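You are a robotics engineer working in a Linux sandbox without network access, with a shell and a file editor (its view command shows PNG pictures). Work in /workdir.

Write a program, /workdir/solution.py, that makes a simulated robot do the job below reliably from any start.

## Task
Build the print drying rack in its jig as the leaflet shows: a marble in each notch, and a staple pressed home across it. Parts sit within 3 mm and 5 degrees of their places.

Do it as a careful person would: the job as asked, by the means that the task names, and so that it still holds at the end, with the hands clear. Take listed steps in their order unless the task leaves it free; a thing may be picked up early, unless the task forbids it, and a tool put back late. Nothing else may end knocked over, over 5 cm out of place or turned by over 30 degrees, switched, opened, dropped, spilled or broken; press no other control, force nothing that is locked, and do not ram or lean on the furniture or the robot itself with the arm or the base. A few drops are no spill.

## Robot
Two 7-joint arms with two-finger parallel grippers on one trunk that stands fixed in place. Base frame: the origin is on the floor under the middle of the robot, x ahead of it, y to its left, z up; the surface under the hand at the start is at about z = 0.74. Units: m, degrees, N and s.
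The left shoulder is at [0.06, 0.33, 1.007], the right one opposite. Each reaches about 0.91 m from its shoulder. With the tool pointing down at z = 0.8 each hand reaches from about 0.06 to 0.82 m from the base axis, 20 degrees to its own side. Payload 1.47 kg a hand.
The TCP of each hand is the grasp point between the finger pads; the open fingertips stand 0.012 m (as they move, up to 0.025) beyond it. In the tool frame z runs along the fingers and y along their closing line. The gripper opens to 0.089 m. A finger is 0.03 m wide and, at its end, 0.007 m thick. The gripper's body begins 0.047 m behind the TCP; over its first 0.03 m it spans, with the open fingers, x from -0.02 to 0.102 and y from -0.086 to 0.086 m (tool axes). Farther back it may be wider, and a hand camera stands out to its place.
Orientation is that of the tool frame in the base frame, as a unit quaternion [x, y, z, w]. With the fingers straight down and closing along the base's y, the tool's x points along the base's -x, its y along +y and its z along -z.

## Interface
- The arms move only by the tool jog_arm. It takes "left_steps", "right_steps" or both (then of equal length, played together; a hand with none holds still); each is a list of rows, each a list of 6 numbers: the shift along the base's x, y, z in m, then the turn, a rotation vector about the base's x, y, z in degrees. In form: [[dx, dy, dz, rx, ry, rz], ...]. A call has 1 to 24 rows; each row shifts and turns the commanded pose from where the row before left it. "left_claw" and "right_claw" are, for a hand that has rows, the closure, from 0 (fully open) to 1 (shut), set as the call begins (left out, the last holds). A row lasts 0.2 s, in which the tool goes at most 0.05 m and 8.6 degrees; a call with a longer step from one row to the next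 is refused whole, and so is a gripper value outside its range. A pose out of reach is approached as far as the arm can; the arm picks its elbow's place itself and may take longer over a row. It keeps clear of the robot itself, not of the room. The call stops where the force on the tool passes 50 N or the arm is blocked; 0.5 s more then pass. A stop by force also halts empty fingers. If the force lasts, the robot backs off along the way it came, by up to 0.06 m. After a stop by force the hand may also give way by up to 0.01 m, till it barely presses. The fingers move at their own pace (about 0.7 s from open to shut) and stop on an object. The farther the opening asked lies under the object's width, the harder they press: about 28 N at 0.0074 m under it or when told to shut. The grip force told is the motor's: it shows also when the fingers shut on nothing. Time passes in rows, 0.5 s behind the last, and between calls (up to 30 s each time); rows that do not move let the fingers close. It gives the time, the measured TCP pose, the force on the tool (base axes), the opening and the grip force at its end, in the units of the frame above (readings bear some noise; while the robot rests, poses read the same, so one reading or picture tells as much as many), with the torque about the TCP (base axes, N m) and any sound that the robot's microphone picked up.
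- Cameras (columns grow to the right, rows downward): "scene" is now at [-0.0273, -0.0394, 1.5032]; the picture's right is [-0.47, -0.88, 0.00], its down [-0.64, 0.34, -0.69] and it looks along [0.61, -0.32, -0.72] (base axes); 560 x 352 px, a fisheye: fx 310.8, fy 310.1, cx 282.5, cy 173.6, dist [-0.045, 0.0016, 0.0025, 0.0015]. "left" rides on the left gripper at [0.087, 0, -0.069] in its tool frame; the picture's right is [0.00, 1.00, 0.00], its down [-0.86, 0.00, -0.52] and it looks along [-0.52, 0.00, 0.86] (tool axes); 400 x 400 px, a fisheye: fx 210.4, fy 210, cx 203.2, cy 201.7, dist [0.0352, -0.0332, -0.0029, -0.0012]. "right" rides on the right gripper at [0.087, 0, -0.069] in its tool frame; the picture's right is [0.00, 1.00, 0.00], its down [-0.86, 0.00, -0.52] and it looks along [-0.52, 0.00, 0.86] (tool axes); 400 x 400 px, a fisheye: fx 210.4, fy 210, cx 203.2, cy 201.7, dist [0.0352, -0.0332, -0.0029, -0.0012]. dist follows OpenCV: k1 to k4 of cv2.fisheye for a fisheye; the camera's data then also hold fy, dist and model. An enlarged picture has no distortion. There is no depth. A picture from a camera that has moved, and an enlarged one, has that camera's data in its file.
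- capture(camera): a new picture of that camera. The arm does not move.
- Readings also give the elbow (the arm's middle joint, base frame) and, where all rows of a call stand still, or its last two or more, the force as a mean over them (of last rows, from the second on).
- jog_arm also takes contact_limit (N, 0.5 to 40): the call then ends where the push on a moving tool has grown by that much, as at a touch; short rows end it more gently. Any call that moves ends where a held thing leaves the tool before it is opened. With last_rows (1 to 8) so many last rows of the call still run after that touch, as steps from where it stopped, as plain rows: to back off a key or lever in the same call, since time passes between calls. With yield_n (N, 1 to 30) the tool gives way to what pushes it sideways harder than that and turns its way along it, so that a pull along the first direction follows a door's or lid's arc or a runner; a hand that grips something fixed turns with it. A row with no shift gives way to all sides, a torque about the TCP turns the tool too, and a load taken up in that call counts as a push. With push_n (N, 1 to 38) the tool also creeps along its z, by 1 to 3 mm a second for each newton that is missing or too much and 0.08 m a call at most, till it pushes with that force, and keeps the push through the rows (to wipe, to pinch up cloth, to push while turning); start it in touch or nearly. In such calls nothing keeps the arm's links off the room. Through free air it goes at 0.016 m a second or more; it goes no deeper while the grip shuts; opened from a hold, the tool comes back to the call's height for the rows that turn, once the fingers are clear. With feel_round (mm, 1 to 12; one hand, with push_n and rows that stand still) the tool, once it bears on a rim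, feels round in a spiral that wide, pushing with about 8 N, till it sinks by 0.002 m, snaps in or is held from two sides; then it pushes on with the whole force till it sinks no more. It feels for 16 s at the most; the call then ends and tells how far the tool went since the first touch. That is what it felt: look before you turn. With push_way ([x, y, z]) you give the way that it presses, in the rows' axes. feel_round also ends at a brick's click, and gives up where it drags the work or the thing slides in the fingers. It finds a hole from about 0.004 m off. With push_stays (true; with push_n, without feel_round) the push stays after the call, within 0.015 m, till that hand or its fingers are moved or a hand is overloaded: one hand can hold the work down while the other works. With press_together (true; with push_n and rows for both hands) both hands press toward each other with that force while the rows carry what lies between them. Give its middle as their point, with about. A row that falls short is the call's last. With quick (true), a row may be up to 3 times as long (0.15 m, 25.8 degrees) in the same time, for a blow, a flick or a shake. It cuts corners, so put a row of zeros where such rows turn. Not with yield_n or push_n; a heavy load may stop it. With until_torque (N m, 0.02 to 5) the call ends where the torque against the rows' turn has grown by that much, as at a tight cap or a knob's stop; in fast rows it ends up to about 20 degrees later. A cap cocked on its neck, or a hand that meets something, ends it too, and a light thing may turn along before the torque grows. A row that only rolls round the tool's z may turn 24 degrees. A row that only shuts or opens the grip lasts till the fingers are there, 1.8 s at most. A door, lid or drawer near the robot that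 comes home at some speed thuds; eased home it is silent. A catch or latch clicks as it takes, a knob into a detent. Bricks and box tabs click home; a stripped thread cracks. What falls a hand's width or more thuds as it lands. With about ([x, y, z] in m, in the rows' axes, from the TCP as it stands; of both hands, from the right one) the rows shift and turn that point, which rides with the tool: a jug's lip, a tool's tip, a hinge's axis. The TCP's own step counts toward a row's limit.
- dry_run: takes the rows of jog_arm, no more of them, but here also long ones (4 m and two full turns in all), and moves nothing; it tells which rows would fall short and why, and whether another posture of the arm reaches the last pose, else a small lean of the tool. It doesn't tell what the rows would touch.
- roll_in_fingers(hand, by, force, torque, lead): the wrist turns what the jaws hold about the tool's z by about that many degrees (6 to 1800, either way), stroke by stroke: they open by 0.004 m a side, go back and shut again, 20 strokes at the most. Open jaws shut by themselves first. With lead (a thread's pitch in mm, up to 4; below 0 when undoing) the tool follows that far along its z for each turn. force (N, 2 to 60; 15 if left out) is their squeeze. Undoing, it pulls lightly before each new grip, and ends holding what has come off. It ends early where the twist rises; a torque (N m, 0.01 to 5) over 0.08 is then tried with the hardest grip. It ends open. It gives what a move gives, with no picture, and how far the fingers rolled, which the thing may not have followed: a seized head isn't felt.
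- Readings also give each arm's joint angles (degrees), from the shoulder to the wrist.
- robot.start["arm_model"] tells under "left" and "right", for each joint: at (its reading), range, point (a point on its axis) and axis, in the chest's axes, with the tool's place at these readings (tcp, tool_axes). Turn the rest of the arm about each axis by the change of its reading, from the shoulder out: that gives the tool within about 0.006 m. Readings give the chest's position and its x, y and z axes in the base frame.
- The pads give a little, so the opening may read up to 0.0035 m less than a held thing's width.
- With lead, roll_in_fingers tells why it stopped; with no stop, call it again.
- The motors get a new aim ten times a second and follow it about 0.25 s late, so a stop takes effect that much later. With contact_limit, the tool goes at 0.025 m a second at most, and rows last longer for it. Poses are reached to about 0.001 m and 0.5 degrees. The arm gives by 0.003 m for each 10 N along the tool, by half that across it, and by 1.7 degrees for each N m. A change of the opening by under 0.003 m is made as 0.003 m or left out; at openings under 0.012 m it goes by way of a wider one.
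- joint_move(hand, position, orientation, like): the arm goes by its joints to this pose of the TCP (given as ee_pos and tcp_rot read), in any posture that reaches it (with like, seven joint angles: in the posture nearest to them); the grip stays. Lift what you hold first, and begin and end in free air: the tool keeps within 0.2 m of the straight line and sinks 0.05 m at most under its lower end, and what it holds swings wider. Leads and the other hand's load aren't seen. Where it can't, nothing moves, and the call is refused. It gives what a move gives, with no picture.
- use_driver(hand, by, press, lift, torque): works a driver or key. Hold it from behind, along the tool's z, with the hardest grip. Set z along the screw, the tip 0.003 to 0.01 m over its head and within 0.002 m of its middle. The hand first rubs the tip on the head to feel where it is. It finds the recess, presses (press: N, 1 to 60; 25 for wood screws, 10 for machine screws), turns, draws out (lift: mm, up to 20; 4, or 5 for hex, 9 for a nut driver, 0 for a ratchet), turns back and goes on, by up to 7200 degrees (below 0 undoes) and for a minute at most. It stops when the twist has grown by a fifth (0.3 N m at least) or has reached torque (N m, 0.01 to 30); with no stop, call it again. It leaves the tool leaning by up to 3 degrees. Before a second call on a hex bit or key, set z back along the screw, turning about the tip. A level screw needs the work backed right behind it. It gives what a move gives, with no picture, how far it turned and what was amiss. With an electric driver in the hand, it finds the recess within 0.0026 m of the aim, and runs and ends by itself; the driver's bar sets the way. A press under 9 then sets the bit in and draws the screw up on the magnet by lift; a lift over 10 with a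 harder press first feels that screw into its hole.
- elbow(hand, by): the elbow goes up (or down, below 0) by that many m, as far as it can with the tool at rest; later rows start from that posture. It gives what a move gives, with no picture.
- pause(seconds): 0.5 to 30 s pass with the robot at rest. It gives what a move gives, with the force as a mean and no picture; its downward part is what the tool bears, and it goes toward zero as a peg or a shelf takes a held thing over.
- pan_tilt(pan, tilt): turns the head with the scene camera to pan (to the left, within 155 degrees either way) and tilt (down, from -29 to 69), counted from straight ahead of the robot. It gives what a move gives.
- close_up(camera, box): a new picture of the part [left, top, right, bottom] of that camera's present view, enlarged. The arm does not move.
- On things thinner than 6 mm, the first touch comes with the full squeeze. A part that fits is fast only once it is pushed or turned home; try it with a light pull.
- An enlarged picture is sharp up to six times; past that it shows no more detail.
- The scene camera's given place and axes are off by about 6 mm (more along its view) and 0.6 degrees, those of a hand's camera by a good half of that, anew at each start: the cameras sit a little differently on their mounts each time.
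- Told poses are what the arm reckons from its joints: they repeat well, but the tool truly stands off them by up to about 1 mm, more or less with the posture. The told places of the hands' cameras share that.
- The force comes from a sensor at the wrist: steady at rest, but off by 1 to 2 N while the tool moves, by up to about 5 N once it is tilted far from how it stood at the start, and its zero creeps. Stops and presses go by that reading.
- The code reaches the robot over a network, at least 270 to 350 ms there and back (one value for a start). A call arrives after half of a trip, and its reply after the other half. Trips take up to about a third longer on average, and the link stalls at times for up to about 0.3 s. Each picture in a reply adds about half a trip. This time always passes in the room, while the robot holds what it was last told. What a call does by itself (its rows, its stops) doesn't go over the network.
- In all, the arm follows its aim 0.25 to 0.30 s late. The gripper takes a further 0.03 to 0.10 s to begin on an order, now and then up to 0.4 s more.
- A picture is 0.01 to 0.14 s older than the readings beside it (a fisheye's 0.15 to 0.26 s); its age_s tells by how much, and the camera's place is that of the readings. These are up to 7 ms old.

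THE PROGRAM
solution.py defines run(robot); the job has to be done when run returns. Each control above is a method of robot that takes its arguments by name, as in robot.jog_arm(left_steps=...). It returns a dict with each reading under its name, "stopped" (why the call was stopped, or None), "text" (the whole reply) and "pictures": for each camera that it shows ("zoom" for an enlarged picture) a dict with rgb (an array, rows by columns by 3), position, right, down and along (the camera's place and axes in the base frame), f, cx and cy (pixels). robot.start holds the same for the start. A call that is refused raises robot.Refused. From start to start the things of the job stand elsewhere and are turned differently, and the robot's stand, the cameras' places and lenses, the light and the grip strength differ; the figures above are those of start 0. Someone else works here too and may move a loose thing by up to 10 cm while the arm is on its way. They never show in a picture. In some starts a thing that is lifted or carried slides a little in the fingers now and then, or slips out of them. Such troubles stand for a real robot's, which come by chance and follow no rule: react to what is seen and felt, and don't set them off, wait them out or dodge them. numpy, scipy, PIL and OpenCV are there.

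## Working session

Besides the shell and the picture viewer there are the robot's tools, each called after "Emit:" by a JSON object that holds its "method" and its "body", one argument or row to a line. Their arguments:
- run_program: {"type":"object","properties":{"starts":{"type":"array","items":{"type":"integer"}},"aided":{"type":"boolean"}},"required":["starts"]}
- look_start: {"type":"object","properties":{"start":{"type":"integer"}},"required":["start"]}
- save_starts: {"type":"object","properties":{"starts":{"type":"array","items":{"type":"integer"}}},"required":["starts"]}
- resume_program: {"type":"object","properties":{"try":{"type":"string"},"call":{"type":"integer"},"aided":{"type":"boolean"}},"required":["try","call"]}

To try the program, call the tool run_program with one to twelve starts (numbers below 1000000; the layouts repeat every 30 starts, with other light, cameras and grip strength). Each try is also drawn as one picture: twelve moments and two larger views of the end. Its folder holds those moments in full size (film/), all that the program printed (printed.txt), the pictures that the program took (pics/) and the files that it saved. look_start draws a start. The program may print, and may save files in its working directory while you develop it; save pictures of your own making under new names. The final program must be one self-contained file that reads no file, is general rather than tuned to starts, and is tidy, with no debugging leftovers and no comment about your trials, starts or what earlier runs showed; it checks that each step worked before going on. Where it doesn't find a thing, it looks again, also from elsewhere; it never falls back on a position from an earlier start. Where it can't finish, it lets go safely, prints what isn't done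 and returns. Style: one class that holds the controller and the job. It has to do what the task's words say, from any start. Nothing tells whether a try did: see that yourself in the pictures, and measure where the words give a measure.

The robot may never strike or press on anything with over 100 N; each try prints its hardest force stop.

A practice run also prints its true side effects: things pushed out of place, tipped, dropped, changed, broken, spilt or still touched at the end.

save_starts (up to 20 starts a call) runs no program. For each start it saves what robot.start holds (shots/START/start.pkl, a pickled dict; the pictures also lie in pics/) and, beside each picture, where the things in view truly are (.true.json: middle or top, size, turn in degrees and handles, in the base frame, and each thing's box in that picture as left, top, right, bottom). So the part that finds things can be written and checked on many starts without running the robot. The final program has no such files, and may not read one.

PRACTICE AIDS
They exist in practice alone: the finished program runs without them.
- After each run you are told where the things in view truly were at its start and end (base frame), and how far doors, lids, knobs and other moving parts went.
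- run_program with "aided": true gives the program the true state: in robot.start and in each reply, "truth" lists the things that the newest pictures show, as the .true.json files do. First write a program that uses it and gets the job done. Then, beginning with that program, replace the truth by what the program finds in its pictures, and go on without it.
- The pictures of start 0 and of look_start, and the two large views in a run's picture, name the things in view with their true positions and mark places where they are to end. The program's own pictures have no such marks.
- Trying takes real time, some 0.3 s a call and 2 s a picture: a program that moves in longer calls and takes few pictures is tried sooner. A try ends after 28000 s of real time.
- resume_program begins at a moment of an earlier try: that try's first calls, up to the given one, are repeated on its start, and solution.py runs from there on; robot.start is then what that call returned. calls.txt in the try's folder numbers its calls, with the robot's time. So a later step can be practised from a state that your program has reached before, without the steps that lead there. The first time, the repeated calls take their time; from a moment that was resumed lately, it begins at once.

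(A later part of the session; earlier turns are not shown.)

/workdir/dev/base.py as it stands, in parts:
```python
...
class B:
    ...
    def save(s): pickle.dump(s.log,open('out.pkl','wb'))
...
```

View /workdir/dev/view/m413.png

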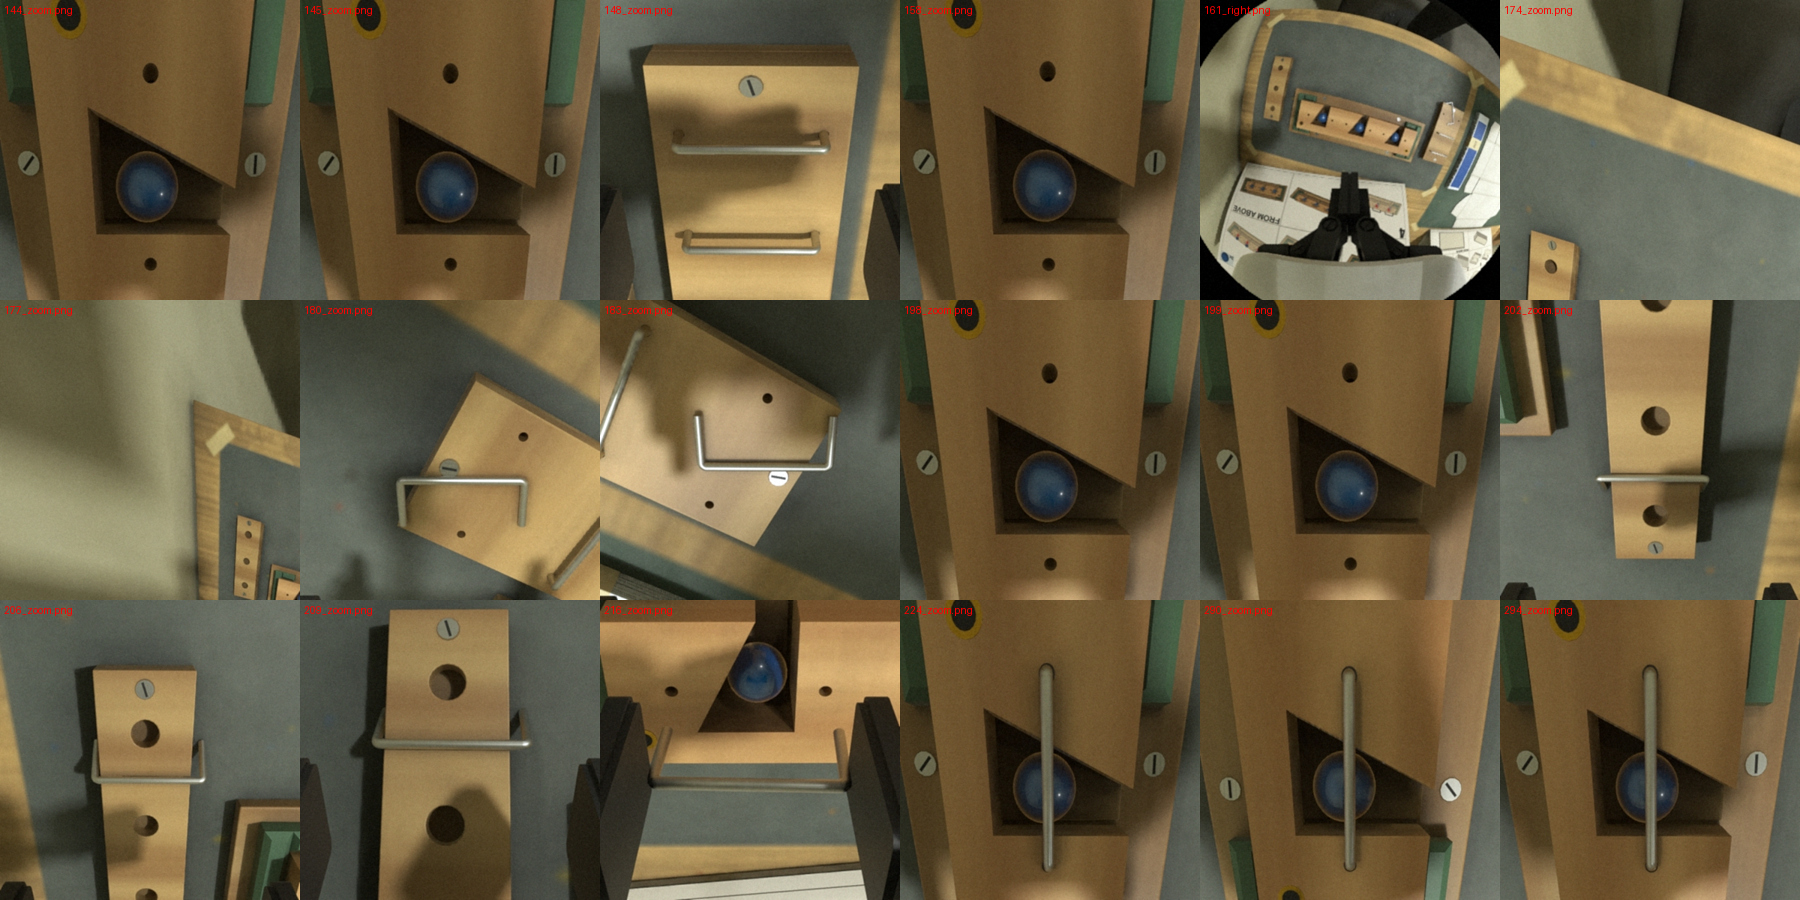

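View /workdir/dev/view/m400.png

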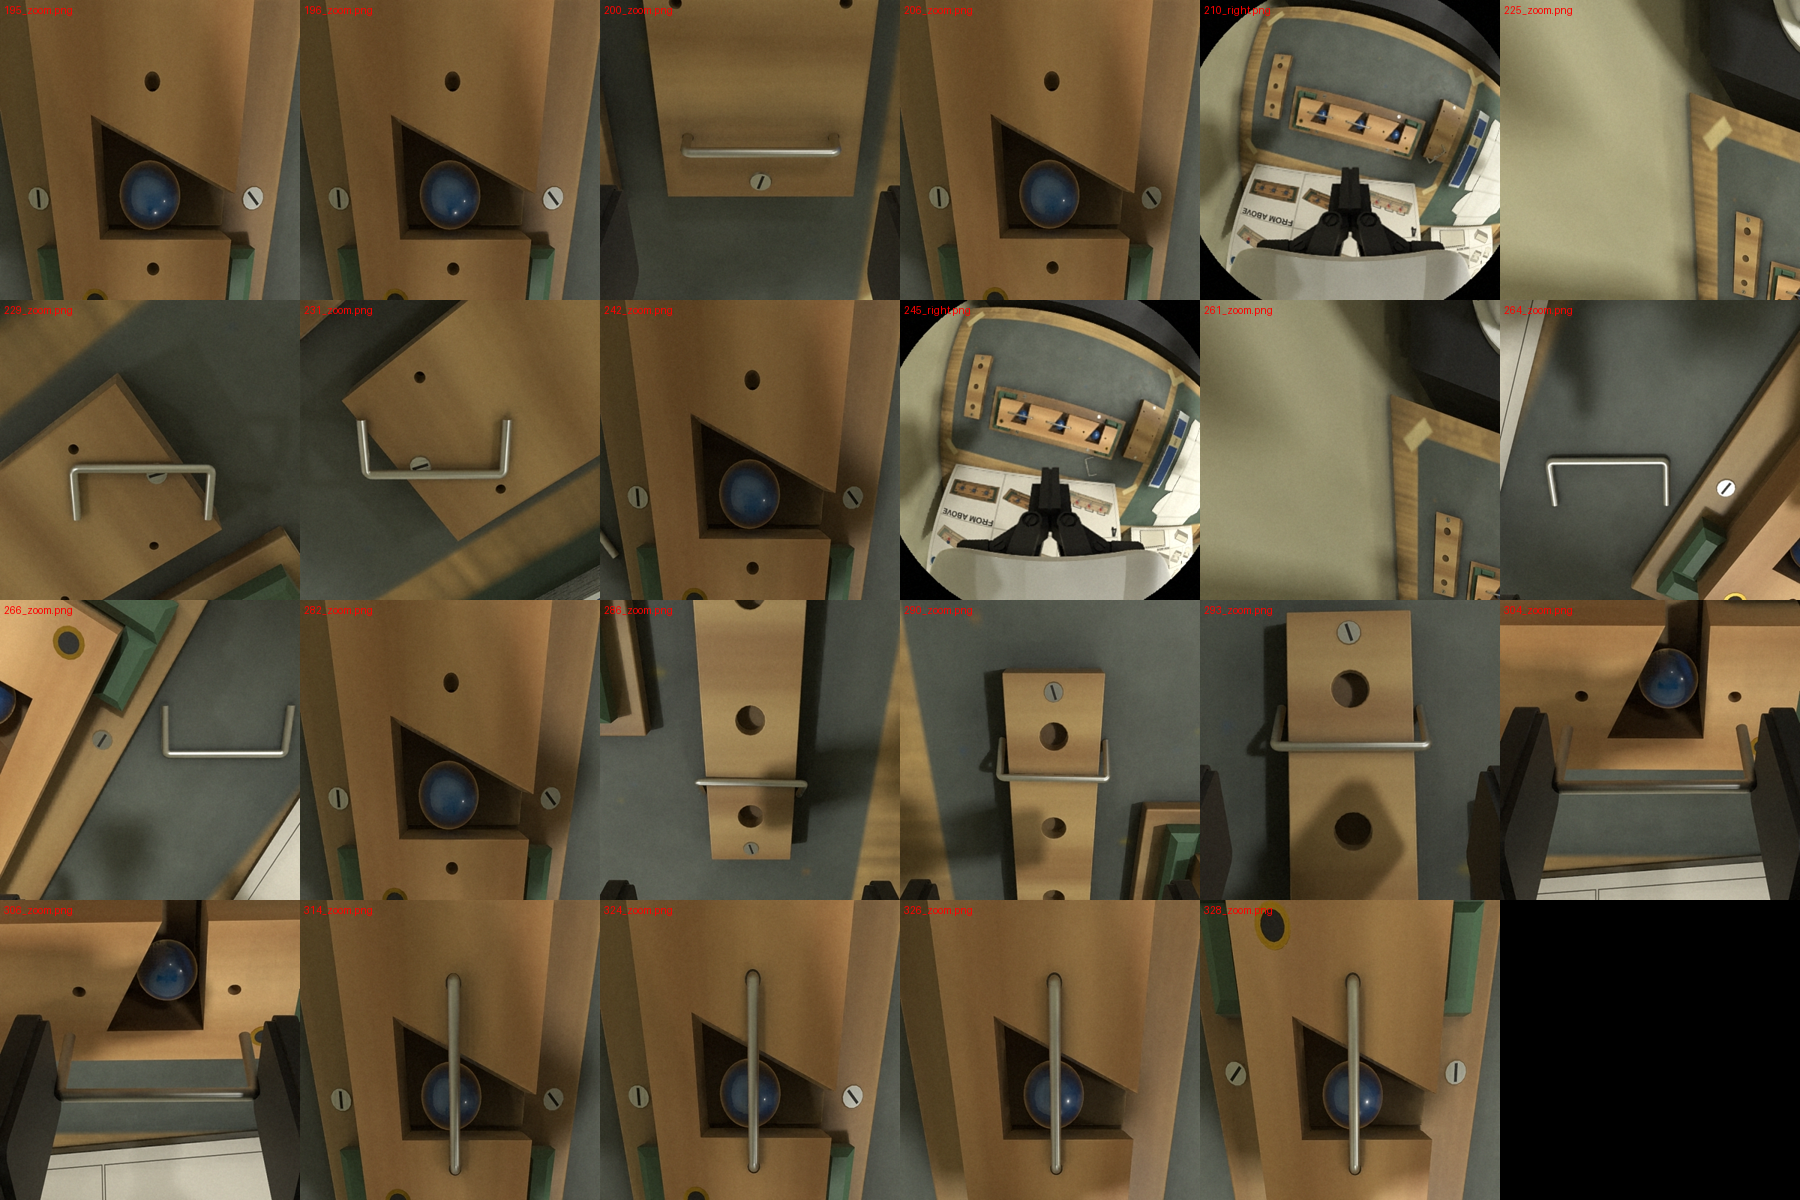

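```bash
cd /workdir && cat > dev/view/mont2.py <<'E'
import sys,glob,os
from PIL import Image,ImageDraw
def mont(d,out,cols=12,s=160):
    fs=sorted(glob.glob(f'{d}/pics/*.png'))[3:]
    rows=(len(fs)+cols-1)//cols
    im=Image.new('RGB',(cols*s,rows*s))
    for i,f in enumerate(fs):
        p=Image.open(f).convert('RGB'); p.thumbnail((s,s))
        ImageDraw.Draw(p).text((4,4),os.path.basename(f)[:3],fill=(255,0,0))
        im.paste(p,((i%cols)*s,(i//cols)*s))
    im.save(out)
for n in (401,409,390,405,403,395,416,394,397,415,407,411,391):
    mont(glob.glob(f'runs/04[456]_start{n}')[0],f'dev/view/a{n}.png')
E
python3 dev/view/mont2.py
python3 - <<'E'
import glob
m={'jog_arm':'','joint_move':'','capture':'C','close_up':'z'}
for d in sorted(glob.glob('/workdir/runs/04[456]_start*')):
    c=[l.split()[-1] for l in open(d+'/calls.txt')]
    print(d[-3:],len(c),''.join(m.get(k,'') for k in c))
E
```

```text
390 244 CCCCzzCCCCCzzzzzCzzzzzCzzzCCzzzCCCzzzzCzzzzzzzzCzzzzzzzzCzzzzzzzzzzzzzzzzzzzzzzzz
391 192 CCCCzzCCCCCzzzCCCzzzzCzzzzzzzCzzzzzzzCzzzzzzzzzzzzzzzzzzzzzzzz
392 198 CCCCzzCCCCCzzzCCCzzzzCzzzzzzzzCzzzzzzzCzzzzzzzzzzzzzzzzzzzzzzzzz
393 200 CCCCzzCCCCCzzzCCCzzzzCzzzzzzzCzzzzzzzzCzzzzzzzzzzzzzzzzzzzzzzzz
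394 215 CCCCzzCCCCCzzzzzCzzzCCCzzzzCzzzzzzzzCzzzzzzzzCzzzzzzzzzzzzzzzzzzzzzzzz
395 221 CCCCzzCCCCCzzzzzCzzzCCCzzzzCzzzzzzzzCzzzzzzzCzzzzzzzzzzzzzzzzzzzzzzzzzzzz
396 194 CCCCzzCCCCCzzzCCCzzzzCzzzzzzzCzzzzzzzCzzzzzzzzzzzzzzzzzzzzzzzz
397 213 CCCCzzCCCCCzzzzzCzzzCCCzzzzCzzzzzzzzCzzzzzzzCzzzzzzzzzzzzzzzzzzzzzzzz
398 196 CCCCzzCCCCCzzzCCCzzzzCzzzzzzzCzzzzzzzCzzzzzzzzzzzzzzzzzzzzzzzz
399 194 CCCCzzCCCCCzzzCCCzzzzCzzzzzzzCzzzzzzzCzzzzzzzzzzzzzzzzzzzzzzzz
400 282 CCCCzzCCCCCzzzCCCzzzzCzzzzzzzCzzzzzzzCzzzzzzzzzzzzzzzzzzzzCzzzzzzzzzzzzzzzzzzCzzzzzzzzzzzzzzzzzzzzzzzzzzzz
401 267 CCCCzzCCCCCzzzCzzzzzCzzzCzzzCzzzzzCzzzCCCzzzzCzzzzzzzzCzzzzzzzzCzzzzzzzzzzzzzzzzzzzzzzzz
402 192 CCCCzzCCCCCzzzCCCzzzzCzzzzzzzCzzzzzzzCzzzzzzzzzzzzzzzzzzzzzzzz
403 226 CCCCzzCCCCCzzzzzCzzzzzCzzzCCCzzzzCzzzzzzzCzzzzzzzCzzzzzzzzzzzzzzzzzzzzzzzz
404 196 CCCCzzCCCCCzzzCCCzzzzCzzzzzzzzCzzzzzzzCzzzzzzzzzzzzzzzzzzzzzzzz
405 241 CCCCzzCCCCCzzzzzCzzzzzCzzzCCCzzzzCzzzzzzzzCzzzzzzzzCzzzzzzzzzzzzzzzzzzzzzzzzzz
406 194 CCCCzzCCCCCzzzCCCzzzzCzzzzzzzCzzzzzzzCzzzzzzzzzzzzzzzzzzzzzzzz
407 211 CCCCzzCCCCCzzzzzCzzzCCCzzzzCzzzzzzzCzzzzzzzCzzzzzzzzzzzzzzzzzzzzzzzz
408 196 CCCCzzCCCCCzzzCCCzzzzCzzzzzzzCzzzzzzzCzzzzzzzzzzzzzzzzzzzzzzzz
409 254 CCCCzzCCCCCzzzzzCzzzzzCzzzzzCzzzCCCzzzzCzzzzzzzzCzzzzzzzzCzzzzzzzzzzzzzzzzzzzzzzzzz
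410 202 CCCCzzCCCCCzzzCCCzzzzCzzzzzzzzCzzzzzzzzCzzzzzzzzzzzzzzzzzzzzzzzzz
411 211 CCCCzzCCCCCzzzzzCzzzCCCzzzzCzzzzzzzCzzzzzzzzCzzzzzzzzzzzzzzzzzzzzzzzz
412 195 CCCCzzCCCCCzzzCCCzzzzCzzzzzzzCzzzzzzzCzzzzzzzzzzzzzzzzzzzzzzzz
413 252 CCCCzzCCCCCzzzCCCzzzzCzzzzzzzCzzzzzzzzCzzzzzzzzzzzCzzzzzzzzzzzzzzzzzzzzzzzzzzzzzzzzzzzzz
414 199 CCCCzzCCCCCzzzCCCzzzzCzzzzzzzCzzzzzzzCzzzzzzzzzzzzzzzzzzzzzzzzz
415 213 CCCCzzCCCCCzzzCCCzzzzCzzzzzzzCzzzzzzzCzzzzzzzzzzzzzzzzzzzzzzzzzzzzzz
416 218 CCCCzzCCCCCzzzzzCzzzCCCzzzzCzzzzzzzzCzzzzzzzzCzzzzzzzzzzzzzzzzzzzzzzzz
417 193 CCCCzzCCCCCzzzCCCzzzzCzzzzzzzCzzzzzzzCzzzzzzzzzzzzzzzzzzzzzzzz
418 200 CCCCzzCCCCCzzzCCCzzzzCzzzzzzzCzzzzzzzzCzzzzzzzzzzzzzzzzzzzzzzzz
419 193 CCCCzzCCCCCzzzCCCzzzzCzzzzzzzCzzzzzzzCzzzzzzzzzzzzzzzzzzzzzzzz
```

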